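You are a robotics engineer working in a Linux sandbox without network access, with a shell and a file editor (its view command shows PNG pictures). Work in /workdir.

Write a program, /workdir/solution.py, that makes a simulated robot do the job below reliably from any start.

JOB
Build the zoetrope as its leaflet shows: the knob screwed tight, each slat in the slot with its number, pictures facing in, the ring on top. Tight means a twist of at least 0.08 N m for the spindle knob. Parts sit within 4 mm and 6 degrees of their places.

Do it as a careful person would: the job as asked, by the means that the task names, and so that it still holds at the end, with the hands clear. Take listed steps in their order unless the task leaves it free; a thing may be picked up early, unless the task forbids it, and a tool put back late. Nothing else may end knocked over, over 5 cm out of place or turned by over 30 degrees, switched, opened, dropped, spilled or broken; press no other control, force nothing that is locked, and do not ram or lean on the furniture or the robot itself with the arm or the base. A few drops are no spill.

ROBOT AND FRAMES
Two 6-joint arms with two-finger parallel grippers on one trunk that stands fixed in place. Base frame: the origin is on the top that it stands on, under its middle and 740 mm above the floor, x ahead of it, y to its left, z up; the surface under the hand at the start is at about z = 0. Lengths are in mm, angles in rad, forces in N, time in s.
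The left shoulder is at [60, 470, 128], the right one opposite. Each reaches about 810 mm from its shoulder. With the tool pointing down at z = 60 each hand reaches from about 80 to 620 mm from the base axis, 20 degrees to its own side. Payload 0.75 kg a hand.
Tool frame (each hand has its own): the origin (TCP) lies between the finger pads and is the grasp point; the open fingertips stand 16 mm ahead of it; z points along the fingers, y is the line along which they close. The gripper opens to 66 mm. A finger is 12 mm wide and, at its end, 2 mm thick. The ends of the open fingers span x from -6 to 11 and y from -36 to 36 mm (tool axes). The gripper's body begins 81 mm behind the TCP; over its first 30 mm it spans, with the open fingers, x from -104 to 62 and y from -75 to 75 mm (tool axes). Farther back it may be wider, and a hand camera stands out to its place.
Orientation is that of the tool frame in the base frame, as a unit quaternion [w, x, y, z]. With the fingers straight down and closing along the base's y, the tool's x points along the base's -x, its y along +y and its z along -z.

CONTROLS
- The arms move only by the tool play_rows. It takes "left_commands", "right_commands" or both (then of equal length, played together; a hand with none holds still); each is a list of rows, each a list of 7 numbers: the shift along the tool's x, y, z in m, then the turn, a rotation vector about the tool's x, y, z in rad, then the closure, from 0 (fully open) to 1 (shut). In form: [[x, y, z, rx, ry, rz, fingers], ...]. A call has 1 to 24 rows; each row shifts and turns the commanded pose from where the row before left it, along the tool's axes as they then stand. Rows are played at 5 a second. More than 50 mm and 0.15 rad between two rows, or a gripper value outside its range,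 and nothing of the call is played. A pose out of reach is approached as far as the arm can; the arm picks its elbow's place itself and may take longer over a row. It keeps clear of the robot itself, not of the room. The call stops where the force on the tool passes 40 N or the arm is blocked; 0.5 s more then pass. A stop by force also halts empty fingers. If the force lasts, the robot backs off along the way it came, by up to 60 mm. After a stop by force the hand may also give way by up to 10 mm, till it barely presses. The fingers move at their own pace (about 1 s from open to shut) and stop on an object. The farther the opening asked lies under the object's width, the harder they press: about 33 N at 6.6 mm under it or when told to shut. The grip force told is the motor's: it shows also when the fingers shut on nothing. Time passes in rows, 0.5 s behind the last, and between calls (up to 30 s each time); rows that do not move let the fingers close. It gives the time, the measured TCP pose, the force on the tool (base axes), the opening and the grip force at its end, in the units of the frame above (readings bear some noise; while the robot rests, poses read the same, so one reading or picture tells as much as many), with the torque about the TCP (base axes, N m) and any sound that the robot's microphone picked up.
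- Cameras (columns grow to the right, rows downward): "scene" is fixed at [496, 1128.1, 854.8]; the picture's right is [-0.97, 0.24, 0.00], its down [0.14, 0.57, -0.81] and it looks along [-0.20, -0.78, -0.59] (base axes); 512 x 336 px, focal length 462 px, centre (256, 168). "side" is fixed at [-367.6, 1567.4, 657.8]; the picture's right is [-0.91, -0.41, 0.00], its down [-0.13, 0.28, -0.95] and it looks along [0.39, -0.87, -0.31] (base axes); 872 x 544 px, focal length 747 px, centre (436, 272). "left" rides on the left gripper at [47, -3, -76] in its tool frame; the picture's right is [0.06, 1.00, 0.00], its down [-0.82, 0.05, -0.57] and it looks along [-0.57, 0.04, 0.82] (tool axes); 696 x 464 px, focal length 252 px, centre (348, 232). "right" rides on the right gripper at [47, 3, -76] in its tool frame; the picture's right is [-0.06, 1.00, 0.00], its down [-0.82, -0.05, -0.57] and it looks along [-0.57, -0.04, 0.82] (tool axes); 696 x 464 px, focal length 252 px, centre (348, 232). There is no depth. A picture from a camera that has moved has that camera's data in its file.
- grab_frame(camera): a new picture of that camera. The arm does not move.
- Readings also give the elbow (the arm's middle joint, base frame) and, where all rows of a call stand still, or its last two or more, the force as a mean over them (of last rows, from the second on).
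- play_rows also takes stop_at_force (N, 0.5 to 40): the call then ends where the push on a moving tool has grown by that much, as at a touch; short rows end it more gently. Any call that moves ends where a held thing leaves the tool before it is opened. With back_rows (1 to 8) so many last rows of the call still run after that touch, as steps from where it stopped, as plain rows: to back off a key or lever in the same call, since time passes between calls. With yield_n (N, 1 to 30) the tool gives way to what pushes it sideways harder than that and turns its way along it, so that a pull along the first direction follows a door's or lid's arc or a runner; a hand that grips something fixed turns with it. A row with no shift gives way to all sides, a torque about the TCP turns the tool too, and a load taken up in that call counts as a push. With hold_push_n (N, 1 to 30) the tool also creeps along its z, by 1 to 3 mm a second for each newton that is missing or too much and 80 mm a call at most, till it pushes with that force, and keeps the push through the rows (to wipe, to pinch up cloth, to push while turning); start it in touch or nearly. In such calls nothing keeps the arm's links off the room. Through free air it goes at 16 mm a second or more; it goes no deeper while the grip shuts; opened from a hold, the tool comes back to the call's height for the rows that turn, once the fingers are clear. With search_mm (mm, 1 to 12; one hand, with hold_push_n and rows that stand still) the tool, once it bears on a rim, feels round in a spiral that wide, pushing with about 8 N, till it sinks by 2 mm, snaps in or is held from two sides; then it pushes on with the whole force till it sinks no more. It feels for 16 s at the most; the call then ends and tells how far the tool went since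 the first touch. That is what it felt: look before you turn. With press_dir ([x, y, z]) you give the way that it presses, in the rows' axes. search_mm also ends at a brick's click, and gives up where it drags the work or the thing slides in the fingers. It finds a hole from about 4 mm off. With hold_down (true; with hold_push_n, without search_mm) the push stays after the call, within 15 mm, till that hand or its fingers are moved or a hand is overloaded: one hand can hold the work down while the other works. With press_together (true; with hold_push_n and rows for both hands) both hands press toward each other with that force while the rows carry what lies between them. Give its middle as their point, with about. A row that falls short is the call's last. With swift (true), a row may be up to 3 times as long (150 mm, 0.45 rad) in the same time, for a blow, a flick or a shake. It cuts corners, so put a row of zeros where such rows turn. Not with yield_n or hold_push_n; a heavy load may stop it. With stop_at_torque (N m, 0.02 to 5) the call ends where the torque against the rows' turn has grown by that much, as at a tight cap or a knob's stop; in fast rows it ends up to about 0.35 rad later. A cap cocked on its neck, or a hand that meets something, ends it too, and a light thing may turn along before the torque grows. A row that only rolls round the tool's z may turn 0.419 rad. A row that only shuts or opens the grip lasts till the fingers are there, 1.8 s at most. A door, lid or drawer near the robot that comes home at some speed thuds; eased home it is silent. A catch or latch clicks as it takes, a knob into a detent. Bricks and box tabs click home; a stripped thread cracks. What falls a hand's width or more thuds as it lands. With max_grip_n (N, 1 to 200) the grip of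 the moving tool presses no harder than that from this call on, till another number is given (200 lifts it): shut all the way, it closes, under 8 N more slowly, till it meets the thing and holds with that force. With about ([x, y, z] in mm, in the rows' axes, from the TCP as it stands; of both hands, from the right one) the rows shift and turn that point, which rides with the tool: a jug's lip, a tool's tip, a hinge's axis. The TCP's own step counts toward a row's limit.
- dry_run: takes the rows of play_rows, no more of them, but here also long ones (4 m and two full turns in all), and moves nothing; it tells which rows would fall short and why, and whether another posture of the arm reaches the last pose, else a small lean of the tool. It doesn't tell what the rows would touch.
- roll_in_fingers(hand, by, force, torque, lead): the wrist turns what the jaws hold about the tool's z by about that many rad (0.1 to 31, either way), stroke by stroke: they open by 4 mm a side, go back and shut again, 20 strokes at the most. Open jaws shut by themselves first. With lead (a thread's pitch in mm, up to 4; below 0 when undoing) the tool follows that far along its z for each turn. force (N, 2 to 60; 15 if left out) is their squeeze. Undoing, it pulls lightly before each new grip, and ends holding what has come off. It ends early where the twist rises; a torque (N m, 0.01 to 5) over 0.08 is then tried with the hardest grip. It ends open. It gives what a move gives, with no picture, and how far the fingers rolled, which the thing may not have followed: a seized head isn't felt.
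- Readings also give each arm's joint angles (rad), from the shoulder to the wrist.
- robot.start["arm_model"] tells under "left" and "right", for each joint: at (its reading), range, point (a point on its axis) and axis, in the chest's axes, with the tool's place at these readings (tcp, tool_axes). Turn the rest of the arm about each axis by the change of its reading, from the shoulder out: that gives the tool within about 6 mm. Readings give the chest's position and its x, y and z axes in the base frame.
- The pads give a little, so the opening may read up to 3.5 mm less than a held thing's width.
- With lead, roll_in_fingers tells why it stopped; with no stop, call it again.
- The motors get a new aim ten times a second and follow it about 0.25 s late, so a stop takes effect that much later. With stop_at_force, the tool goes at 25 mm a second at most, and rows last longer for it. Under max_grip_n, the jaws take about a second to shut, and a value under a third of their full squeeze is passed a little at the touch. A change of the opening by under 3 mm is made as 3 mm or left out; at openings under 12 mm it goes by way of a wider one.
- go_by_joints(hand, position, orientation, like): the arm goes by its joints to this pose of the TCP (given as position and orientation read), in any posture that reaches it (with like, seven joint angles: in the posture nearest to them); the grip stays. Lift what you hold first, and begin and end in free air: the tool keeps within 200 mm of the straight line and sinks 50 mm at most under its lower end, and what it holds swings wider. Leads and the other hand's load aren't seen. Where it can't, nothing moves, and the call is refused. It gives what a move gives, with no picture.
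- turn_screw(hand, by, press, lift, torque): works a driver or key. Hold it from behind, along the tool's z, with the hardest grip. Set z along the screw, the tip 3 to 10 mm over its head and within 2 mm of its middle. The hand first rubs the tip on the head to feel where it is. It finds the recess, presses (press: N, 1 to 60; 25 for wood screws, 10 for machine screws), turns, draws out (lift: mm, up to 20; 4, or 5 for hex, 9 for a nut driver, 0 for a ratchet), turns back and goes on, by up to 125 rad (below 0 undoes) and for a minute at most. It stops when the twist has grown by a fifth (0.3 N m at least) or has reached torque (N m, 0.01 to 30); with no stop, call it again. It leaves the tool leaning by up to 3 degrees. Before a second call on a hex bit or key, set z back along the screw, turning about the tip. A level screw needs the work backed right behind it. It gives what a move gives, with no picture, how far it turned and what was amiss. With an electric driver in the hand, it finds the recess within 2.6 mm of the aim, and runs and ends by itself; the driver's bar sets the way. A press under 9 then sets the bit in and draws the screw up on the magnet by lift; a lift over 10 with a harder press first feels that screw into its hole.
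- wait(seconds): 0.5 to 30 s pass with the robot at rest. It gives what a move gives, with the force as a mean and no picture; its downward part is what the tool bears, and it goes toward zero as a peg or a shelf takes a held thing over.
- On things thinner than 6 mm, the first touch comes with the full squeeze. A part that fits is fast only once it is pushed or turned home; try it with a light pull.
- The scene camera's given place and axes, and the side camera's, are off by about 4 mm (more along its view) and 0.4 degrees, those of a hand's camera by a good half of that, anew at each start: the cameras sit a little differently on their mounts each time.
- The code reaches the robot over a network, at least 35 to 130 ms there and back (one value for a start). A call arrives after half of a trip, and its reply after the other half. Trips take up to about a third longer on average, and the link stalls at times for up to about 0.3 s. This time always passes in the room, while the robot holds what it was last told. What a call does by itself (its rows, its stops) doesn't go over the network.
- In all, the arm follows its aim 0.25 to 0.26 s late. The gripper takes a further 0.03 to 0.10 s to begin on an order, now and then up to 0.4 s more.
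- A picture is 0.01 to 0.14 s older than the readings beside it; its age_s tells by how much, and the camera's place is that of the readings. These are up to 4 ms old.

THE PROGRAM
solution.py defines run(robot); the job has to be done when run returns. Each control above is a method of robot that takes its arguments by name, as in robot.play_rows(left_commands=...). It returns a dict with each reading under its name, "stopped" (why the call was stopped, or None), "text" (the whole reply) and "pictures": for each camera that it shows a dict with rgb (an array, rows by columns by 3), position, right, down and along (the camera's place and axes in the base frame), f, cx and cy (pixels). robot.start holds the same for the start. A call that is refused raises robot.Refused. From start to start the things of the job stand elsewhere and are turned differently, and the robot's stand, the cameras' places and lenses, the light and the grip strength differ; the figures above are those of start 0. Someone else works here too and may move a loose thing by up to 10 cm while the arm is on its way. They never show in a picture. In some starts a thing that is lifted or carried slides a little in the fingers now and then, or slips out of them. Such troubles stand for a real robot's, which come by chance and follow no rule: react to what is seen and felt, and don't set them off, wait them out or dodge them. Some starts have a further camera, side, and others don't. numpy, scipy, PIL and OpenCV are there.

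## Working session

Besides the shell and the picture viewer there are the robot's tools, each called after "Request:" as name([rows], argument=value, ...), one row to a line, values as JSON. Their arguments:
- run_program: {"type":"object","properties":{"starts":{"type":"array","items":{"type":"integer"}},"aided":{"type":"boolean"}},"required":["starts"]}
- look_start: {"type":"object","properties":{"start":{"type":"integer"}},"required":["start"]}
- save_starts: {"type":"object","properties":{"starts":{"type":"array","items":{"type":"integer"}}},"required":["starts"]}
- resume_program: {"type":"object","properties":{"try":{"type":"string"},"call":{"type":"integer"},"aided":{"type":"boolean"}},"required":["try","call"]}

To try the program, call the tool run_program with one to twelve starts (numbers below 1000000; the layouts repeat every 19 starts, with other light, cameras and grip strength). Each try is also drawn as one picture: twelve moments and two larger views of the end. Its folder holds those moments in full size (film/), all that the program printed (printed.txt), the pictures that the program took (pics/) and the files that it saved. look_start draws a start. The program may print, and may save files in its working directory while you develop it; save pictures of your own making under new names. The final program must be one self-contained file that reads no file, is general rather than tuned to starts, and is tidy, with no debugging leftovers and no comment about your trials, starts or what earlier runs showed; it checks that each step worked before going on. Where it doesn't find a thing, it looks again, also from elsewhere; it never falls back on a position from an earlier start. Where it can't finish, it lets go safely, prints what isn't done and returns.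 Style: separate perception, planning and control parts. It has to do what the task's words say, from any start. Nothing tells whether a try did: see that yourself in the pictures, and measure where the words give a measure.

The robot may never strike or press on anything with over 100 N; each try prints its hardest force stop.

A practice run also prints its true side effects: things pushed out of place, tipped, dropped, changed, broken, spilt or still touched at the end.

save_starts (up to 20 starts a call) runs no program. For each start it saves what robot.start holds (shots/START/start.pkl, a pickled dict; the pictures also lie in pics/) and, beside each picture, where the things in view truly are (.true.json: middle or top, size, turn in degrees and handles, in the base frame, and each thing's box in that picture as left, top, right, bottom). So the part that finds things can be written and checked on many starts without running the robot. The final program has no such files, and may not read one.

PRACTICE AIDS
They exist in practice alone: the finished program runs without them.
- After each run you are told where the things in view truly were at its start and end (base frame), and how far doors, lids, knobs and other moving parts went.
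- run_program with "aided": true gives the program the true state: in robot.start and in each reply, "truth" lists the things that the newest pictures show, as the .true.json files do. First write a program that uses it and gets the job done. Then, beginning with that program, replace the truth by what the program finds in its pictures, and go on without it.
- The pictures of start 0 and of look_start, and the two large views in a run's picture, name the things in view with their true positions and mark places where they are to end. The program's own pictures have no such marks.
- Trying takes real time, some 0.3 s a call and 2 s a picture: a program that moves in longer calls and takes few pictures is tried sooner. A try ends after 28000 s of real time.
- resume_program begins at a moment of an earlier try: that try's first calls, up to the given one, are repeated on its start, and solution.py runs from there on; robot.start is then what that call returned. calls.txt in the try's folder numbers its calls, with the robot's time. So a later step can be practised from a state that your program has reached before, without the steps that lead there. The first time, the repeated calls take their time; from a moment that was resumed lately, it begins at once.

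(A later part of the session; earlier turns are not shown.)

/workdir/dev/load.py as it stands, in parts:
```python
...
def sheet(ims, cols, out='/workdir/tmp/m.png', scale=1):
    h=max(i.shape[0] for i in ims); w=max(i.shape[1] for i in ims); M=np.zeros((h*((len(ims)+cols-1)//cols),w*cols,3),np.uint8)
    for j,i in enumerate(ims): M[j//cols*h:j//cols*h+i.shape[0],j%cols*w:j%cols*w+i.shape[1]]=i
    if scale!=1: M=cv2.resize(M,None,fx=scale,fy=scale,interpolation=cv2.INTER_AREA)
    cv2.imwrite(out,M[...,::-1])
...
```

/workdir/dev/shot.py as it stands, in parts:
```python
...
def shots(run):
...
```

```bash
cd /workdir && cat src/80_handle*
```

```text
# ======================================================================================
# Control: handling the parts
# ======================================================================================

def tolerance(tilt, yaw, across, height):
    return np.array([tilt * DEG, tilt * DEG, yaw * DEG, across, across, height])


class Fitter:
    """Takes parts, carries them and fits them."""

    TOUCHED = spread(np.array([0.5, 0.5, 3]) * DEG, (0.8, 0.8, 0.1))    # how far a touch may shift the disc
    STROKE = 2.55       # the wrist rolls from minus this to plus this
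    TIGHT = 0.2         # N m as the wrist reads it, its own friction included

    def __init__(self, calibration, scene, planner, mover, lookout):
        self.calibration, self.scene, self.planner = calibration, scene, planner
        self.mover, self.lookout = mover, lookout

    # ----- taking and letting go

    def close_on(self, arm, tool, width):
        """Lowers the open hand to a pose and shuts it. False, with the hand open again, where it didn't get the thing."""
        gap = arm.gap
        arm.glide(arm.above(tool, 12))
        arm.settle(arm.above(tool, 12), tolerance(1.2, 2, 0.9, 2.5))
        for _ in range(3):
            left = arm.tool[2, 3] - tool[2, 3]
            if left < 1.2 or not arm.lower(left, 1 + int(left / 5), free=left > 6):
                break
        if arm.tool[2, 3] - tool[2, 3] < 4:
            arm.relax()
            arm.set_gap(0)
            if max(width - 4.2, 0.9) < arm.gap < width + 2:
                return True
        arm.set_gap(gap)
        self.rise(arm)
        return False

    def rise(self, arm, height=STAND_OFF):
        return arm.glide(shifted(arm.tool, height * Z), 10)

    def check_grip(self, arm):
        name = arm.load
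        if arm.gap < max(grip_width(name) - 5, 0.9):
            arm.load = None
            self.scene.hints[name] = [arm.tool[:3, 3] * (1, 1, 0), *self.scene.hints.get(name, [])]
            raise Trouble(f"the {title(name)} slipped out of the hand")

    def recover(self):
        """Gets both hands clear after a step has failed."""
        for arm in self.mover.arms:
            if not arm.load:
                arm.set_gap(min(FULL_GAP, arm.gap + 14))
            if self.planner.room(arm).gap(arm.tool) < 15:
                self.rise(arm)

    def let_go(self, arm, spare=16):
        arm.relax()
        arm.set_gap(grip_width(arm.load) + spare)
        arm.load = None

    def take_hold(self, name):
        """Shuts a hand on a loose part; gives the arm, and the tool's pose in the part's frame."""
        for _ in range(6):
            if self.scene.frame(name) is None:
                self.lookout.find(name)
            planned = self.scene.frame(name)
            if planned is None:
                raise Trouble(f"the {title(name)} is nowhere to be seen")
            arm, hold, gap = choose_grip(self.planner, name)
            arm.set_gap(gap)
            self.mover.travel(arm, shifted(planned @ hold, STAND_OFF * Z))
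            if not self.lookout.refit(arm.look(), name):
                self.lookout.find(name)
                continue
            change = twist_between(planned, self.scene.frame(name))
            if length(change[3:]) > 8 or length(change[:3]) > 8 * DEG:
                continue
            if self.close_on(arm, self.scene.frame(name) @ hold, grip_width(name)):
                return arm, hold
            self.lookout.find(name)
        raise Trouble(f"the {title(name)} could not be taken")

    def pick(self, name):
        """Takes a loose part and lifts it; gives the arm that holds it."""
        for arm in self.mover.arms:
            if arm.load == name:
                return arm
        arm, hold = self.take_hold(name)
        off = twist_between(pose(), inverse(arm.tool) @ self.scene.frame(name) @ hold)
        arm.load, arm.in_hand = name, twisted(pose(), off * (0, 1, 0, 1, 0, 1)) @ inverse(hold)    # the pads square the rest
        arm.as_taken = arm.in_hand
        self.scene.forget(name)
        self.rise(arm, 60 if name in NUMBERS else STAND_OFF)
        self.check_grip(arm)
        return arm

    def put_down(self, arm, frame):
        """Stands the part in hand in a free place."""
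        name, tool = arm.load, frame @ inverse(arm.in_hand)
        self.mover.travel(arm, shifted(tool, 40 * Z))
        arm.glide(shifted(tool, 10 * Z), 10)
        arm.settle(arm.above(tool, 8), tolerance(1, 4, 2, 2.5), arm.in_hand[:3, 3])
        self.check_grip(arm)
        arm.lower(arm.load_frame[2, 3] - frame[2, 3] + 4)
        frame = pose((*arm.load_frame[:2, 3], frame[2, 3]), frame[:3, :3])
        self.let_go(arm)
        if name in self.lookout.LOOSE:
            self.calibration.set_landmark(name, frame, self.lookout.LOOSE[name] / 400)
        else:
            self.scene.places[name] = frame
        self.rise(arm, 55)

    def put_aside(self, arm):
        """Stands the part in hand on the nearest free spot in easy reach."""
        if arm.load in TUBES and arm.in_hand[2, 2] > 0:
            arm.in_hand = arm.in_hand @ pose(TUBES[arm.load].height * Z, turn(math.pi * X))
        middle = arm.chain.shoulder * (1, 1, 0) + 330 * toward(-np.sign(arm.chain.shoulder[1]) * 0.6)
        spots = sorted(middle + box(np.arange(-160, 161, 20), np.arange(-160, 161, 20), [0]), key=lambda p: length(p - middle))
        radius = np.linalg.norm(np.concatenate(bodies(arm.load))[:, :2], axis=1).max() + 10
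        best = math.inf, None
        for spot in np.array(spots)[spot_gaps(self.planner, spots) > radius + 20]:
            option = choose_placing(self.planner, arm, pose(spot + self.scene.floor(spot) * Z))
            best = min(best, option, key=lambda each: each[0])
            if best[0] < 2:
                break
        if best[1] is None:
            raise Trouble(f"there is no room to put the {title(arm.load)} down")
        self.put_down(arm, best[1])

    def pick_upright(self, name):
        """Takes a part with the fingers along its axis; one that needs a slanted grip is stood up first."""
        for _ in range(3):
            arm = self.pick(name)
            if arm.in_hand[2, 2] < -math.cos(10 * DEG):
                return arm
            self.put_aside(arm)
        raise Trouble(f"the {name} does not stay upright")

    def bring_foot_near(self):
        """Slides the foot, which is too heavy to carry, to where both hands reach it well."""
        if better_site(self.planner) is None:
            return
        arm, _ = self.take_hold("foot")
        site, start = better_site(self.planner), arm.tool
        if site is not None:
            arm.drag(site - self.scene.axis)
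        self.scene.landmarks["foot"] = shifted(self.scene.frame("foot"), (arm.tool - start)[:3, 3] * (1, 1, 0))
        self.calibration.loosen("foot", spread(0, (3, 3, 0)))
        arm.set_gap(30)
        self.rise(arm, 65)
        self.lookout.study(arm, "foot", self.lookout.STUDY[:2])

    # ----- the parts on the spindle

    def lower_onto_spindle(self, arm, yaw, miss):
        """Sets the part in hand on the spindle's tip. Gives the function from its height to the tool's pose."""
        def tool_at(height):
            return pose(self.scene.axis + miss + height * Z, turn(yaw * Z)) @ inverse(arm.in_hand)

        for _ in range(4):
            before = self.scene.axis
            if length(twist_between(arm.tool, tool_at(SPINDLE_TOP + 16))[3:]) > 20:
                self.mover.travel(arm, tool_at(SPINDLE_TOP + 25))
            arm.glide(tool_at(SPINDLE_TOP + 12))
            self.check_grip(arm)
            view = self.lookout.check_load(arm)
            self.lookout.confirm_base(arm, None if arm.load == "disc" else view)
            if length(self.scene.axis - before) < 6:
                break
        arm.settle(arm.above(tool_at(SPINDLE_TOP), 6), tolerance(0.8, 4, 0.45, 2), arm.in_hand[:3, 3], 10)
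        arm.lower(arm.load_frame[2, 3] - SPINDLE_TOP + (7 if arm.load == "knob" else 10), 5)
        self.check_grip(arm)
        self.calibration.loosen(self.scene.base, self.TOUCHED if self.scene.base == "disc" else spread(0, (0.6, 0.6, 0)))
        return tool_at

    @staticmethod
    def misses():
        """The shifts of the aim for one try after another."""
        return np.r_[np.zeros((2, 3)), rim(4), rim(4) @ turn(math.pi / 4 * Z) * 1.8]

    def slip_on(self, name):
        """Puts the bearing, the disc or the spacer on the spindle."""
        arm = self.pick_upright(name)
        slot_one_at_work = work_seat(self.planner)[:3, :3] @ turn(30 * DEG * Z)
        _, frame = choose_placing(self.planner, arm, pose(self.scene.axis + SPINDLE_TOP * Z, slot_one_at_work),
                                  0.8 if name == "disc" else 0)
        if frame is None:
            raise Trouble("the spindle is out of reach")
        for miss in self.misses():
            tool_at = self.lower_onto_spindle(arm, heading(frame[:3, 0]), miss)
            if arm.load_frame[2, 3] > SPINDLE_TOP - 4.5 and name != "disc":
                arm.feel_round(3)
            if arm.load_frame[2, 3] < SPINDLE_TOP - 4.5:
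                break
            self.rise(arm, 14)
        else:
            raise Trouble(f"the {name} does not go onto the spindle")
        arm.glide(tool_at(SEATS[name] - 3), 6, free=False)
        frame = pose(self.scene.axis + SEATS[name] * Z, turn(heading(arm.load_frame[:3, 0]) * Z))
        self.let_go(arm)
        self.scene.mounted.append(name)
        if name == "disc":
            self.calibration.set_landmark(name, frame, spread(np.array([1, 1, 8]) * DEG, (1.5, 1.5, 0.3)))
        arm.glide(tool_at(SPINDLE_TOP + 25))
        if name == "disc":
            self.lookout.study(arm, name, self.lookout.STUDY[:2])
            del self.scene.landmarks["foot"]
        else:
            self.check_seat(arm, name)

    def check_seat(self, arm, name):
        """Looks whether a part that was let go sits in its place; one that doesn't show there counts as lost."""
        view = arm.look()
        for swing in (0, 0.7, -0.7, None):
            if view is not None:
                self.scene.mounted.remove(name)
                self.lookout.sight(view.without(carry(self.scene.seat(name), body) for body in bodies(name)), self.scene.base)
                offset = self.lookout.offset_from_seat(self.calibration.refresh(view), name)
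                self.scene.mounted.append(name)
                if offset is not None and length(offset[3:]) < 3.5:
                    return
            if swing is not None:
                view = self.lookout.look_at(arm, self.scene.seat(name)[:3, 3], 200, swing=swing, lean=25 * DEG)
        self.scene.mounted.remove(name)
        self.scene.hints[name] = [self.scene.axis]
        raise Trouble(f"the {title(name)} does not sit in its place")

    def screw_knob(self):
        """Starts the knob on the thread and turns it tight, stroke by stroke."""
        arm = self.pick_upright("knob")
        facing = heading(self.scene.axis - arm.chain.shoulder)
        yaw = heading((pose(axes=tool_axes(facing + self.STROKE)) @ arm.in_hand)[:3, 0])
        for miss in self.misses():
            self.lower_onto_spindle(arm, yaw, miss)
            arm.roll(self.STROKE - arm.aim[5], 0.3)
            resting = arm.tool[2, 3]
            arm.relax()
            arm.lower(-6, 2)
            risen = arm.tool[2, 3] - resting
            self.check_grip(arm)
            if risen < 2.5:
                break
            self.rise(arm, 14)
            arm.roll(-self.STROKE - arm.aim[5])
        else:
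            raise Trouble("the knob does not take the thread")
        arm.lower(4, 1)
        height = arm.tool[2, 3]
        self.let_go(arm)
        self.scene.mounted.append("knob")
        self.tighten(arm, height)

    def tighten(self, arm, height):
        lowest = SEATS["knob"] + FINGER_TIP + 2
        for _ in range(14):
            arm.set_gap(grip_width("knob") + 16)
            arm.roll(-self.STROKE - arm.aim[5])
            self.calibration.loosen("disc", self.TOUCHED)
            self.lookout.sight(arm.look(), "disc")
            axes = turn_onto(arm.tool[:3, 2], -Z) @ arm.tool[:3, :3]
            arm.settle(pose(self.scene.axis + max(height, lowest) * Z, axes), tolerance(0.8, 6, 0.7, 1.5))
            arm.set_gap(0)
            if arm.gap < grip_width("knob") - 5:
                raise Trouble("the knob is not on the spindle")
            arm.lower(3, 1)
            start = arm.joints[5]
            ran = arm.roll(self.STROKE - arm.aim[5], 0.22, stop_at_torque=0.12)
            height -= (arm.joints[5] - start) / (2 * math.pi) * 1.25
            if not ran or abs(arm.moment[2]) > 0.12:
                for _ in range(12):
                    arm.roll(0.04)
                    if abs(arm.moment[2]) > self.TIGHT:
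                        arm.set_gap(grip_width("knob") + 16)
                        arm.relax()
                        self.rise(arm)
                        self.calibration.loosen("disc", spread(np.array([0.5, 0.5, 20]) * DEG, (1.5, 1.5, 0.1)))
                        return self.check_seat(arm, "knob")
        raise Trouble("the knob does not get tight")

    # ----- the slats

    def swing_round(self, arm, angle):
        """Carries the hand round the spindle, and with it the disc that it has hold of."""
        count = 1 + int(abs(angle) / (5 * DEG))
        turns = [turned_about(self.scene.axis, angle * (i + 1) / count * Z) for i in range(count)]
        start = arm.tool
        arm.follow([arm.joints_for(each @ start) for each in turns], 12, free=False)
        angle = wrapped(heading(arm.tool[:3, 3] - self.scene.axis) - heading(start[:3, 3] - self.scene.axis))
        self.scene.landmarks["disc"] = turned_about(self.scene.axis, angle * Z) @ self.scene.landmarks["disc"]
        self.calibration.loosen("disc", self.TOUCHED)

    def bring_slot_round(self, number):
        """Turns the disc, by its rim or by a slat, till a slot is near the work place."""
        for _ in range(6):
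            angle = turn_to_work(self.planner, number)
            if abs(angle) < 20 * DEG and self.lookout.dial_read:
                return
            if abs(angle) >= 20 * DEG:
                angle = float(np.clip(angle, -1.7, 1.7))
                (arm, hold, gap), width = choose_turning(self.planner, angle)
                arm.set_gap(gap)
                self.mover.travel(arm, shifted(self.scene.frame("disc") @ hold, STAND_OFF * Z))
                before = self.scene.frame("disc")
                seen = self.lookout.sight(arm.look(), "disc")
                if seen and length(twist_between(before, self.scene.frame("disc")) * (0, 0, 60, 1, 1, 1)) < 8 \
                        and self.close_on(arm, self.scene.frame("disc") @ hold, width):
                    self.swing_round(arm, angle)
                    arm.relax()
                    arm.set_gap(gap)
                    self.rise(arm)
            self.lookout.confirm_base(self.mover.nearest(self.scene.axis)[0])
        raise Trouble(f"slot {number} does not come round")

    def insert_slat(self, number):
        self.bring_slot_round(number)
        arm = self.pick(number)

        def mouth():
            frame = self.scene.frame("disc") @ slot_frame(number)
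            return pose(frame[:3, 3], turn(heading(frame[:3, 0]) * Z))

        def tool_at(height, out=0.0, along=0.0):
            return mouth() @ pose((out, along, height)) @ inverse(arm.in_hand)

        def depth():
            return mouth()[2, 3] - arm.load_frame[2, 3]

        for out, along, _ in self.misses() * (1, 1.6, 0):
            for _ in range(4):
                before = mouth()
                if length(twist_between(arm.tool, tool_at(10))[3:]) > 20:
                    self.mover.travel(arm, max((tool_at(14, away) for away in (35, 25, 15)), key=self.planner.room(arm).gap))
                arm.glide(tool_at(10, 15))
                self.check_grip(arm)
                self.lookout.confirm_base(arm, self.lookout.check_load(arm))
                if length(mouth()[:3, 3] - before[:3, 3]) < 6:
                    break
            arm.glide(tool_at(7, out, along), 10)
            arm.settle(arm.above(tool_at(0, out, along), 5), tolerance(1, 1.2, 0.6, 2.2), arm.in_hand[:3, 3])
            arm.lower(9 - depth(), 4)
            self.calibration.loosen("disc", self.TOUCHED)
            self.check_grip(arm)
            if depth() > 3:
                arm.lower(SLOT_DEPTH + 6 - depth())
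                if depth() > SLOT_DEPTH - 3:
                    break
            self.rise(arm, depth() + 10)
        else:
            raise Trouble(f"slat {number} does not go into its slot")
        if number + 1 in NUMBERS:
            arm.relax()
            self.swing_round(arm, np.clip(turn_to_work(self.planner, number + 1), -0.9, 0.9))
            arm.lower(4, 1)
        self.let_go(arm, 14)
        self.scene.mounted.append(number)
        self.rise(arm)
        self.check_seat(arm, number)

    # ----- the ring

    def lay_ring(self):
        arm = self.pick("ring")
        tops = SEATS["disc"] + RIM_TOP - SLOT_DEPTH + SLAT_HEIGHT
        _, frame = choose_placing(self.planner, arm, self.scene.seat("ring"))
        if frame is None:
            raise Trouble("the drum is out of reach")

        def tool_at(height, miss=0):
            return pose(self.scene.axis + miss + height * Z, frame[:3, :3]) @ inverse(arm.in_hand)

        for miss in self.misses() * 2:
            for _ in range(4):
                before = self.scene.axis
                if length(twist_between(arm.tool, tool_at(tops + 15))[3:]) > 20:
                    self.mover.travel(arm, tool_at(tops + 28))
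                self.check_grip(arm)
                self.lookout.check_load(arm, self.lookout.confirm_base(arm))
                if length(self.scene.axis - before) < 6:
                    break
            arm.glide(tool_at(tops + 8, miss), 10)
            arm.settle(arm.above(tool_at(tops - 4, miss), 10), tolerance(0.7, 4, 0.8, 2.5), arm.in_hand[:3, 3])
            arm.lower(arm.load_frame[2, 3] - SEATS["ring"] + 5, 6)
            self.calibration.loosen("disc", self.TOUCHED)
            if arm.load_frame[2, 3] < SEATS["ring"] + 4:
                break
            self.rise(arm, 20)
        else:
            raise Trouble("the ring does not go over the slats")
        self.let_go(arm, 14)
        self.scene.mounted.append("ring")
        self.rise(arm)
        self.check_seat(arm, "ring")
```

```bash
cd /workdir && cat dev/build.sh dev/spy.py dev/hooks.py dev/ed.py dev/sum.sh dev/shot.py dev/off.py dev/load.py dev/slide.py; ls; ls runs 2>/dev/null | head -50
```

```text
#!/bin/bash
# usage: dev/build.sh final | dev/build.sh [extra dev files]   (dev build with tracing)
cd /workdir
if [ "$1" = final ]; then cat src/*.py > solution.py
else (cat src/*.py; sed '/^exec(open/{r dev/hooks.py
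d}' dev/spy.py; [ $# -gt 0 ] && cat "$@") > solution.py; fi
python -m py_compile solution.py && wc -l solution.py


import pickle, traceback, time, sys, os
np.set_printoptions(precision=1, suppress=True, linewidth=220)
OUT = open('out.txt', 'w'); MOV = open('moves.txt', 'w')
U6 = np.array([57.3, 57.3, 57.3, 1, 1, 1])
ST = dict(calls=0, t=0.0, pics=0, depth=0)
SHOTS = []
def say(*a): print(f"{ST['calls']:4d} {ST['t']:5.0f} " + ' ' * ST['depth'], *a, file=OUT, flush=True)
class Spy:
    def __init__(s, robot):
        s.robot = robot; s.start = robot.start; s.Refused = robot.Refused
    def __getattr__(s, n):
        def f(**k):
            r = getattr(s.robot, n)(**k); ST['calls'] += 1; ST['t'] = r.get('t', ST['t']); ST['reply'] = {a: b for a, b in r.items() if a != 'pictures'}
            if n == 'grab_frame': ST['pics'] += 1; ST['truth'] = r.get('truth'); ST['raw'] = r['pictures'][k['camera']]['rgb']
            if n == 'play_rows':
                sd = 'left' if 'left_commands' in k else 'right'; rows = np.array(k[sd + '_commands'])
                print(ST['calls'], sd[0], len(rows), np.array(r[sd + '_position']), 'F', np.array(r[sd + '_contact_force']), 'M', r[sd + '_moment'], 'gap', r[sd + '_finger_gap'], 'sum', rows[:, :3].sum(0) * 1000, rows[:, 3:6].sum(0) * 57.3, 'j', r[sd + '_joint angles'], {a: b for a, b in k.items() if 'commands' not in a} or '', file=MOV, flush=True)
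            if r.get('stopped'): say('STOPPED', r['stopped'][:150])
            return r
        return f
def brief(x):
    if isinstance(x, Arm): return x.side[0].upper()
    if isinstance(x, View): return 'v%s' % getattr(x, 'id', '')
    if isinstance(x, Fit): return 'fit(%.2f,%d)' % (x.share, x.count)
    if isinstance(x, np.ndarray): return str(x[:3, 3]) + '^%.1f>%.0f' % (tilt_of(x) / DEG, heading(x[:3, 0]) / DEG) if x.shape == (4, 4) else str(x) if x.size < 7 else '.'
    if isinstance(x, (tuple, list)): return '(' + ','.join(map(brief, x[:5])) + ')'
    if isinstance(x, (float, np.floating)): return '%.2f' % x
    return str(x) if x is None or isinstance(x, (str, int, bool, np.bool_)) else ''
def trace(owner, name, enter=False, after=None, nargs=3):
    g = globals() if owner is None else None; f = g[name] if g else getattr(owner, name)
    def w(*a, **k):
        head = name + ' ' + ' '.join(filter(None, map(brief, a[:nargs])))
        if enter: say(head); ST['depth'] += 1
        try: r = f(*a, **k)
        except Trouble as e:
            if not getattr(e, 'said', 0): say('TROUBLE', name, e); e.said = 1
            raise
        finally: ST['depth'] -= enter
        if after: say(head, '->', brief(r), after(r, *a))
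        elif not enter: say(head, '->', brief(r))
        return r
    if g: g[name] = w
    else: setattr(owner, name, w)
def true_of(name, near=None):
    T = [t for t in ST.get('truth') or [] if t['name'].endswith(' slat' if name in NUMBERS else ' ' + name)]
    if not T: return ''
    t = min(T, key=lambda t: length(np.array(t['centre']) - near)) if near is not None else T[0]
    return f"true {t['centre']} ^{t['tilt']}>{t['yaw']}"
def centre(name, F): return carry(F, Z * {'foot': 47.5, 'disc': 13, 'ring': 8, 'knob': 8.5, 'bearing': 6, 'spacer': 6}.get(name, 42.5))
def both(name, F): return '' if F is None else f'est {centre(name, F)} ^{tilt_of(F) / DEG:.1f}>{heading(F[:3, 0]) / DEG:.0f} ' + true_of(name, centre(name, F))
_look = Arm.look
def look(self):
    v = _look(self); v.id = ST['pics']; os.makedirs('v', exist_ok=True); cv2.imwrite('v/%d.jpg' % v.id, np.clip(v.rgb, 0, 255).astype(np.uint8)[..., ::-1], [cv2.IMWRITE_JPEG_QUALITY, 97])
    SHOTS.append(dict(id=v.id, side=v.side, camera=v.camera, tool=v.tool, gap=v.gap, focal=v.focal, centre=v.centre, truth=ST['truth'], load=self.load, as_taken=self.as_taken, in_hand=self.in_hand, things=JOB.scene.things(), mounted=list(JOB.scene.mounted), boards=dict(JOB.scene.boards), joints=v.joints, read=v.read))
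    return v
Arm.look = look
_best = best_fit
def best_fit(*a, **k):
    ST['fit'] = _best(*a, **k); ST['moved'] = twist_between(a[2], ST['fit'].pose) * U6; return ST['fit']
lastfit = lambda: brief(ST.get('fit')) + ' d' + str(ST.get('moved'))
exec(open('/workdir/dev/hooks.py').read())
def keep(name):
    JOB.robot = None
    for a in JOB.arms: a.robot = None
    pickle.dump((dict(cal=JOB.calibration.__dict__, scene={k: v for k, v in JOB.scene.__dict__.items() if k != 'landmarks'}, look={k: v for k, v in JOB.lookout.__dict__.items() if k not in ('calibration', 'scene', 'planner', 'mover')},
                      arms=[{k: v for k, v in a.__dict__.items() if k not in ('robot', 'calibration', 'chain')} for a in JOB.arms], chains=None) | dict(cal={k: v for k, v in JOB.calibration.__dict__.items() if k != 'chains'}), START, {k: ST[k] for k in ('calls', 'pics')}), open(f'k_{name}.pkl', 'wb'))
    JOB.robot = ROBOT
    for a in JOB.arms: a.robot = ROBOT
    say('KEPT', name)
def restore(path):
    global START
    K, START, st = pickle.load(open('/workdir/runs/' + path + '.pkl', 'rb')); ROBOT.start = START; ST.update(st)
    job = Job(ROBOT); job.calibration.__dict__.update(K['cal']); job.scene.__dict__.update(K['scene']); job.scene.landmarks = job.calibration.landmarks; job.lookout.__dict__.update(K['look'])
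    for a, d in zip(job.arms, K['arms']): a.__dict__.update(d)
    job.prepare = lambda: None
    return job
_mount = Job.mount
def mount(self, name):
    if not os.path.exists(f'k_{name}.pkl'): keep(name)
    return _mount(self, name)
Job.mount = mount
RESUME = None
def go(job): job.build()
def run(robot):
    global JOB, ROBOT, START
    ROBOT = Spy(robot); START = {k: v for k, v in robot.start.items() if k != 'pictures'}
    JOB = restore(RESUME) if RESUME else Job(ROBOT)
    try: go(JOB)
    except Exception as e:
        say('EXC', repr(e), [(f.name, f.lineno) for f in traceback.extract_tb(e.__traceback__) if f.name not in ('w', 'run', 'go')])
    finally:
        keep('end'); say('END', JOB.scene.mounted, 'cpu', round(time.process_time())); pickle.dump(SHOTS, open('shots.pkl', 'wb'))
for n in ('survey', 'study', 'find', 'confirm_base'): trace(Lookout, n, True)
trace(Lookout, 'read_racks', True, lambda r, s: sorted((k, v[:2, 3].round().tolist()) for k, v in s.scene.places.items() if k in NUMBERS))
trace(Lookout, 'sight', after=lambda r, s, v, n: f'{lastfit()} m{s.calibration.misfit:.0f} ' + both(n, s.scene.landmarks.get(n)) if r else lastfit())
trace(Lookout, 'candidates', nargs=0)
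trace(Lookout, 'recognise', after=lambda r, s, v, n: both(n, s.scene.frame(n)))
trace(Lookout, 'refit', after=lambda r, s, v, n: lastfit() + ' ' + both(n, s.scene.frame(n)))
trace(Lookout, 'check_load', after=lambda r, s, a, *o: lastfit() + ' ' + both(a.load, a.load_frame))
trace(Lookout, 'offset_from_seat', after=lambda r, s, v, n: lastfit() + ' ' + both(n, ST['fit'].pose))
trace(None, 'fit_tube', nargs=1)
trace(None, 'choose_grip', after=lambda r, p, n: 'tool ' + brief(p.scene.frame(n) @ r.hold @ pose(axes=np.diag([-1, 1, -1]))))
for n in ('pick', 'put_down', 'put_aside', 'bring_foot_near', 'slip_on', 'check_seat', 'screw_knob', 'tighten', 'insert_slat', 'lay_ring', 'bring_slot_round'): trace(Fitter, n, True)
trace(Fitter, 'close_on', nargs=2, after=lambda r, s, a, t, w: f'gap {a.gap} off {twist_between(t, a.tool) * U6}')
trace(Fitter, 'swing_round')
_settle = Arm.settle
def settle(self, tool, tol, point=(0, 0, 0), *a, **k):
    n = ST['calls']; r = _settle(self, tool, tol, point, *a, **k)
    if not r: say('settle failed', ST['calls'] - n, twist_between(tool @ pose(point), self.tool @ pose(point)) * U6)
    return r
Arm.settle = settle
_lower = Arm.lower
def lower(self, depth, *a, **k):
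    z = self.tool[2, 3]; r = _lower(self, depth, *a, **k)
    if self.load: say('lower %.1f went %.1f' % (depth, z - self.tool[2, 3]), self.load_frame[:3, 3] - JOB.scene.axis, 'gap', self.gap)
    return r
Arm.lower = lower
trace(Arm, 'feel_round', after=lambda r, a, w: a.load_frame[:3, 3] - JOB.scene.axis)
trace(Arm, 'roll', after=lambda r, a, *x: 'j5 %.2f z %.1f mz %.2f' % (a.joints[5], a.tool[2, 3], a.moment[2]))
import glob
def sub(old, new, count=1):
    hits = [f for f in sorted(glob.glob('/workdir/src/*.py')) if old in open(f).read()]
    assert len(hits) == 1 and (count is None or open(hits[0]).read().count(old) == count), (hits, old[:80], [open(h).read().count(old) for h in hits])
    s = open(hits[0]).read(); open(hits[0], 'w').write(s.replace(old, new))
def redef(head, new):
    """Replaces the def (or method) that begins with head."""
    hits = [f for f in sorted(glob.glob('/workdir/src/*.py')) if head in open(f).read()]
    assert len(hits) == 1 and open(hits[0]).read().count(head) == 1, (hits, head)
    L = open(hits[0]).read().split('\n'); i = next(i for i, l in enumerate(L) if head in l); ind = len(L[i]) - len(L[i].lstrip()); j = i + 1
    while j < len(L) and (not L[j].strip() or len(L[j]) - len(L[j].lstrip()) > ind): j += 1
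    while not L[j - 1].strip(): j -= 1
    new = new.strip('\n')
    if not new:
        while j < len(L) - 1 and not L[j].strip(): j += 1
    L[i:j] = new.split('\n') if new else []; open(hits[0], 'w').write('\n'.join(L))
#!/bin/bash
for d in /workdir/runs/$1_start*; do echo "== $(basename $d)"; grep -E "TROUBLE|EXC|END|STOPPED" $d/out.txt | grep -v "torque grew" | sed 's/(the readings are.*//; s/  */ /g' | cut -c1-${2:-190} | tail -${3:-7}; done
exec(open('/workdir/dev/load.py').read())
U6 = np.array([57.3, 57.3, 57.3, 1, 1, 1])
def shots(run):
    V = {}
    for d in pickle.load(open(f'/workdir/runs/{run}/shots.pkl', 'rb')): V[d['id']] = d
    def get(i):
        d = V[i]; rgb = cv2.imread(f'/workdir/runs/{run}/v/{i}.jpg')[..., ::-1]
        v = View(dict(rgb=rgb, f=d['focal'], cx=d['centre'][0] + .5, cy=d['centre'][1] + .5), d['camera']); v.__dict__.update(d)
        return v.without(carry(v.tool, h) for h in finger_hulls(v.gap))
    get.all = V
    return get
def truth(v, name): return [t for t in v.truth or [] if t['name'].endswith(name)]
if __name__ == '__main__' and len(__import__('sys').argv) > 2 and __import__('sys').argv[0].endswith('shot.py'):
    import sys; ims = []
    for a in sys.argv[1:]:
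        if not a.isdigit(): g = shots(a); continue
        v = g(int(a)); items = []
        if v.load: items.append(carry(v.tool @ v.in_hand, np.concatenate(bodies(v.load))))
        else: items.append(np.zeros((1, 3)))
        items.append(np.concatenate([carry(f, b) for n, f in v.things.items() for b in bodies(n)]) if v.things else np.zeros((1, 3)))
        im = overlay(v, items, k=1); cv2.putText(im, a, (5, 20), 0, .7, (255, 255, 0), 2); ims.append(im)
    sheet(ims, min(len(ims), 2 if len(ims) < 5 else 3), scale=1 if len(ims) < 5 else 0.75)
exec(open('/workdir/dev/shot.py').read())
class Dummy: pass
def offline(path):
    K, START, st = pickle.load(open('/workdir/runs/' + path + '.pkl', 'rb')); R = Dummy(); R.start = START
    job = Job(R); job.calibration.__dict__.update(K['cal']); job.scene.__dict__.update(K['scene']); job.scene.landmarks = job.calibration.landmarks; job.lookout.__dict__.update(K['look'])
    for a, d in zip(job.arms, K['arms']): a.__dict__.update(d)
    return job
def put(arm, tool):
    arm.joints = arm.joints_for(tool); arm.read = arm.chain.forward(arm.joints)
import os, glob, pickle
os.environ['OMP_NUM_THREADS']='1'; os.environ['OPENBLAS_NUM_THREADS']='1'
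for _f in sorted(glob.glob('/workdir/src/*.py')): exec(compile(open(_f).read(), _f, 'exec'))
np.set_printoptions(precision=2, suppress=True, linewidth=220)
def overlay(v, items, box=None, k=2, gamma=1):
    im = cv2.resize((255*(v.rgb/255)**gamma).astype(np.uint8), None, fx=k, fy=k, interpolation=cv2.INTER_CUBIC)
    for P, col in zip(items, [(0,255,255),(255,0,255),(0,0,255),(0,255,0)]*9):
        for p in v.project(P):
            if np.all(np.abs(p) < 5000): cv2.circle(im, (int((p[0] + .5) * k), int((p[1] + .5) * k)), 1, col, -1)
    if box is not None:
        x0,y0,x1,y1=[int(b) for b in box]; im=cv2.copyMakeBorder(im,400*k,400*k,400*k,400*k,cv2.BORDER_CONSTANT)[(y0+400)*k:(y1+400)*k, (x0+400)*k:(x1+400)*k]
    return im
def around(v,p,r): u=np.clip(v.project(p),-100,800).astype(int); return (u[0]-r,u[1]-r,u[0]+r,u[1]+r)
def sheet(ims, cols, out='/workdir/tmp/m.png', scale=1):
    h=max(i.shape[0] for i in ims); w=max(i.shape[1] for i in ims); M=np.zeros((h*((len(ims)+cols-1)//cols),w*cols,3),np.uint8)
    for j,i in enumerate(ims): M[j//cols*h:j//cols*h+i.shape[0],j%cols*w:j%cols*w+i.shape[1]]=i
    if scale!=1: M=cv2.resize(M,None,fx=scale,fy=scale,interpolation=cv2.INTER_AREA)
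    cv2.imwrite(out,M[...,::-1])
def pts(shape,T,v): return placed(shape(carry(inverse(T),v.eye)),T).points
def load_log(run): return pickle.load(open(f'/workdir/runs/{run}/log.pkl','rb'))
class Replay:
    def __init__(s,L): s.start=L[0][2]
    def grab_frame(s,**k): return s.next
def views_of(run):
    L=load_log(run); st=L[0][2]; C=Calibration({s:Chain(st['arm_model'][s],pose(st['chest position'])) for s in SIDES}); R=Replay(L); A={s:Arm(R,s,C) for s in SIDES}; V=[]; tr=st.get('truth')
    for i,(n,k,r,tag) in enumerate(L):
        if 'left_position' in r:
            for a in A.values(): a.take(r)
        if n=='grab_frame' and k['camera'] in SIDES:
            R.next=r; v=A[k['camera']].look(); v.truth=r.get('truth'); v.call=i; v.tag=tag; V.append(v)
    return st,C,V
exec(open('/workdir/dev/shot.py').read())
import sys
H = {'foot': 47.5, 'disc': 13, 'ring': 8, 'knob': 8.5, 'bearing': 6, 'spacer': 6}
for run in sorted(glob.glob(f'/workdir/runs/{sys.argv[1]}_start*')):
    run = os.path.basename(run); g = shots(run); out = []; seen = set()
    for i, d in g.all.items():
        n = d['load']
        if not n or not d['truth']: continue
        base = 'disc' if 'disc' in d['mounted'] else 'foot'
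        tb = [t for t in d['truth'] if t['name'].endswith(base)]
        T = [t for t in d['truth'] if t['name'].endswith('slat' if n in NUMBERS else n)]
        if not tb or not T or base not in d['things']: continue
        bias = carry(d['things'][base], Z * H[base]) - tb[0]['centre']
        c = carry(d['tool'] @ d['as_taken'], Z * H.get(n, 42.5)) - bias
        t = min(T, key=lambda t: length(c - t['centre'])); e = d['tool'][:3, :3].T @ (np.array(t['centre']) - c)
        if n in seen: continue
        seen.add(n); out.append(f"{n}:" + ','.join('%.0f' % x for x in e) + (f"^{t['tilt']}" if t['tilt'] > 2 else '') if np.abs(e).max() > 2.4 or t['tilt'] > 2 else '.')
    print(run, ' '.join(out))
__pycache__
dev
pics
runs
shots
solution.py
src
start0
tmp
002_start1
003_start4
004_start4
004_start7
005_start2
006_start0
006_start13
006_start15
006_start9
007_start17
008_start16
009_start16
010_start16
011_start16
012_start16
013_start16
014_start19
014_start21
014_start22
014_start24
014_start26
014_start27
014_start28
014_start30
014_start32
014_start34
014_start36
014_start37
015_start9
016_start1
016_start16
017_start16
018_start16
019_start1
019_start16
020_start16
021_start16
022_start0
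022_start1
022_start10
022_start16
022_start4
022_start5
023_start40
023_start41
023_start43
023_start45
023_start46
023_start49
023_start50
```

```bash
cd /workdir && ls runs/023_start55 | head -40; grep -n "lay_ring" -A40 runs/023_start55/out.txt | cut -c1-220 | head -60; for s in 43 46 49 50 52 56; do echo == $s; grep "lay_ring" -A40 runs/023_start$s/out.txt | grep -E "check_load|lower|offset|settle" | cut -c1-220; done
```

```text
calls.txt
film
film.png
k_1.pkl
k_10.pkl
k_11.pkl
k_12.pkl
k_2.pkl
k_3.pkl
k_4.pkl
k_5.pkl
k_6.pkl
k_7.pkl
k_8.pkl
k_9.pkl
k_bearing.pkl
k_disc.pkl
k_end.pkl
k_knob.pkl
k_ring.pkl
k_spacer.pkl
moves.txt
out.txt
pics
printed.txt
shots.pkl
solution.py
v
426: 678  1062  lay_ring 
427- 678  1062   pick ring
428- 678  1062    choose_grip ring -> (R,[ 51.9 -46.9  19. ]^180.0>-135,39.90) tool [ 335.2 -245.1   29.4]^0.3>45
429- 682  1070    refit v115 ring -> True fit(0.92,111) d[-0.1 -0.1  0.   0.6 -0.1 -0.5] est [ 283.8 -198.2   18.2] ^0.1>0 
430- 686  1074    close_on R -> True gap 15.6 off [-0.2  0.3  0.1  0.2 -0.5 -1. ]
431- 688  1080   confirm_base R
432- 691  1085    sight v116 disc -> True fit(0.78,75) d[-0.1 -0.   0.1  0.8 -0.1  0.1] m2 est [231.5  -3.2  61.7] ^0.3>179 true [232.0, -2.0, 61.0] ^0>88.0
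433- 692  1085   check_load R v116 -> v117 fit(0.77,202) d[-0.3 -0.1 -0.2  1.2  0.6 -0.4] est [232.4  -3.8 172.1] ^0.4>-15 
434- 696  1089   lower 22.1 went 13.5 [  1.5  -0.  127.8] gap 15.6
435- 699  1093   check_seat R ring
436- 700  1093    sight v118 disc -> False fit(0.57,13) d[-0.  -0.  -0.1 16.8  5.8  0. ]
437- 700  1093    offset_from_seat v118 ring -> [ 0.   0.   0.  -4.2 -0.9  0.4] fit(0.96,112) d[ 0.1  0.1  0.  -4.2 -0.9  0.4] est [227.3  -4.1 133.4] ^0.1>0 
438- 704  1101    sight v119 disc -> False fit(0.12,8) d[-0.  -0.  -0.1  2.   1.5 -0. ]
439- 704  1101    offset_from_seat v119 ring -> [-0.   0.   0.  -3.7 -0.3 -0.2] fit(0.79,170) d[-0.1  0.6  0.  -3.7 -0.3 -0.2] est [228.   -3.4 132.8] ^0.6>0 
440- 706  1104    sight v120 disc -> False fit(0.21,11) d[-0.   0.   0.  -0.4 -5.2 -0. ]
441- 706  1104    offset_from_seat v120 ring -> [-0.  -0.   0.  -3.7 -0.6  0.5] fit(0.95,204) d[-0.2 -0.2  0.  -3.7 -0.6  0.5] est [227.9  -3.8 133.5] ^0.2>0 
442- 708  1107    sight v121 disc -> False fit(0.14,6) d[-0.   0.  -0.   0.1 -4.1 -0. ]
443- 708  1107    offset_from_seat v121 ring -> [ 0.   0.  -0.  -4.1 -0.4  0. ] fit(0.78,166) d[ 0.2  0.4 -0.  -4.1 -0.4  0. ] est [227.5  -3.6 133. ] ^0.5>0 
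444- 708  1107    TROUBLE check_seat the ring does not sit in its place
445: 708  1107  lay_ring 
446- 708  1107   pick ring
447- 708  1107    find ring
448- 710  1109     candidates  -> ()
449- 710  1109     recognise v122 ring -> False 
450- 714  1115     candidates  -> ()
451- 726  1128     candidates  -> ()
452- 734  1142     candidates  -> ()
453- 739  1151     candidates  -> ()
454- 751  1164     candidates  -> ()
455- 763  1183     candidates  -> ()
456- 763  1183     TROUBLE find the ring is nowhere to be seen
457: 763  1183  lay_ring 
458- 763  1183   pick ring
459- 763  1183    find ring
460- 775  1197     candidates  -> ()
461- 787  1216     candidates  -> ()
462- 800  1233     candidates  -> ()
463- 808  1246     candidates  -> ()
464- 808  1246     TROUBLE find the ring is nowhere to be seen
465: 808  1246  EXC Trouble('the ring is nowhere to be seen') [('build', 2296), ('attempt', 2286), ('mount', 2410), ('mount', 2279), ('lay_ring', 2207), ('pick', 1937), ('take_hold', 1914), ('find', 1775)]
466- 808  1246  KEPT end
467- 808  1246  END ['foot', 'bearing', 'disc', 'spacer', 'knob', 1, 2, 3, 4, 5, 6, 7, 8, 9, 10, 11, 12] cpu 127
== 43
 576   994   check_load R v96 -> v97 fit(0.86,227) d[-0.  -0.2 -0.   0.1  0.2  0.2] est [237.8  21.  170.4] ^0.5>-30 
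 579   998   lower 23.1 went 18.9 [  0.6  -0.4 122.2] gap 15.2
 583  1002    offset_from_seat v98 ring -> [ 0.   0.  -0.  -0.9  1.9  0. ] fit(0.97,99) d[ 0.1  0.2 -0.  -0.9  1.9  0. ] est [235.7  23.6 133. ] ^0.2>0 
== 46
 625   990   check_load R v101 -> v102 fit(0.81,219) d[ 1.1 -0.1  0.1 -0.8  0.4  1.2] est [235.1   2.2 174.8] ^0.8>-30 
 630   996   lower 25.5 went 20.0 [  1.1   0.8 123.4] gap 15.0
 634  1000    offset_from_seat v103 ring -> [ 0.   0.  -0.   0.8  0.4  0.2] fit(0.91,103) d[ 0.   0.1 -0.   0.8  0.4  0.2] est [236.    3.9 133.2] ^0.2>0 
== 49
 585   952   check_load R v99 -> v100 fit(0.90,254) d[ 0.6 -0.5  0.5 -2.   2.4  0.9] est [237.1   1.7 170.5] ^0.5>45 
 589   957   lower 22.5 went 17.4 [ -0.5   0.5 123.3] gap 14.9
 593   961    offset_from_seat v101 ring -> [-0.  -0.   0.   0.6  0.5  0.1] fit(0.95,140) d[-0.3 -0.1  0.   0.6  0.5  0.1] est [237.8   1.5 133.1] ^0.3>0 
== 50
 636  1035   check_load R v99 -> v100 fit(0.80,206) d[ 0.5  0.  -0.4  2.5  0.9  0.7] est [232.1  16.9 175.7] ^0.5>-30 
 640  1040   lower 22.7 went 16.7 [  0.2  -0.6 124.2] gap 15.3
 644  1045    offset_from_seat v101 ring -> [-0.   0.   0.  -0.6 -1.8  0.2] fit(0.95,106) d[-0.   0.   0.  -0.6 -1.8  0.2] est [231.   14.8 133.2] ^0.0>0 
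== 52
 639  1070   check_load R v103 -> v104 fit(0.81,219) d[ 0.1 -0.2  0.1 -0.8 -0.1 -0.2] est [235.3   4.2 170.6] ^0.6>-60 
 643  1075   lower 22.5 went 16.9 [  0.    0.4 123.8] gap 16.8
 647  1079    offset_from_seat v105 ring -> [ 0.   0.  -0.  -0.9  0.1  0. ] fit(0.96,109) d[ 0.1  0.1 -0.  -0.9  0.1  0. ] est [236.1   4.3 133. ] ^0.1>-0 
== 56
 629  1028   check_load R v97 -> v98 fit(0.78,205) d[ 3.3 -0.7 -0.3  2.8  2.2  4.5] est [233.7   0.8 176. ] ^2.6>-15 
 633  1032   lower 23.1 went 16.4 [  0.6   0.  125.2] gap 14.0
 637  1036    offset_from_seat v99 ring -> [ 0.   0.  -0.  -1.1  3.   0.5] fit(0.90,103) d[ 0.2  0.1 -0.  -1.1  3.   0.5] est [229.4   4.1 133.5] ^0.3>0 
```

```bash
cd /workdir && python - <<'E'
exec(open('dev/shot.py').read())
g=shots('023_start55'); ims=[]
for i in (116,118,119,120):
    v=g(i); ims.append(v.rgb.astype(np.uint8))
sheet(ims,2)
E
ls runs/023_start55/film | head -20; tail -5 runs/023_start55/printed.txt
```

```text
00_0s.png
01_43s.png
02_95s.png
03_140s.png
04_202s.png
05_281s.png
06_438s.png
07_601s.png
08_787s.png
09_919s.png
10_1074s.png
11_1247s.png
```

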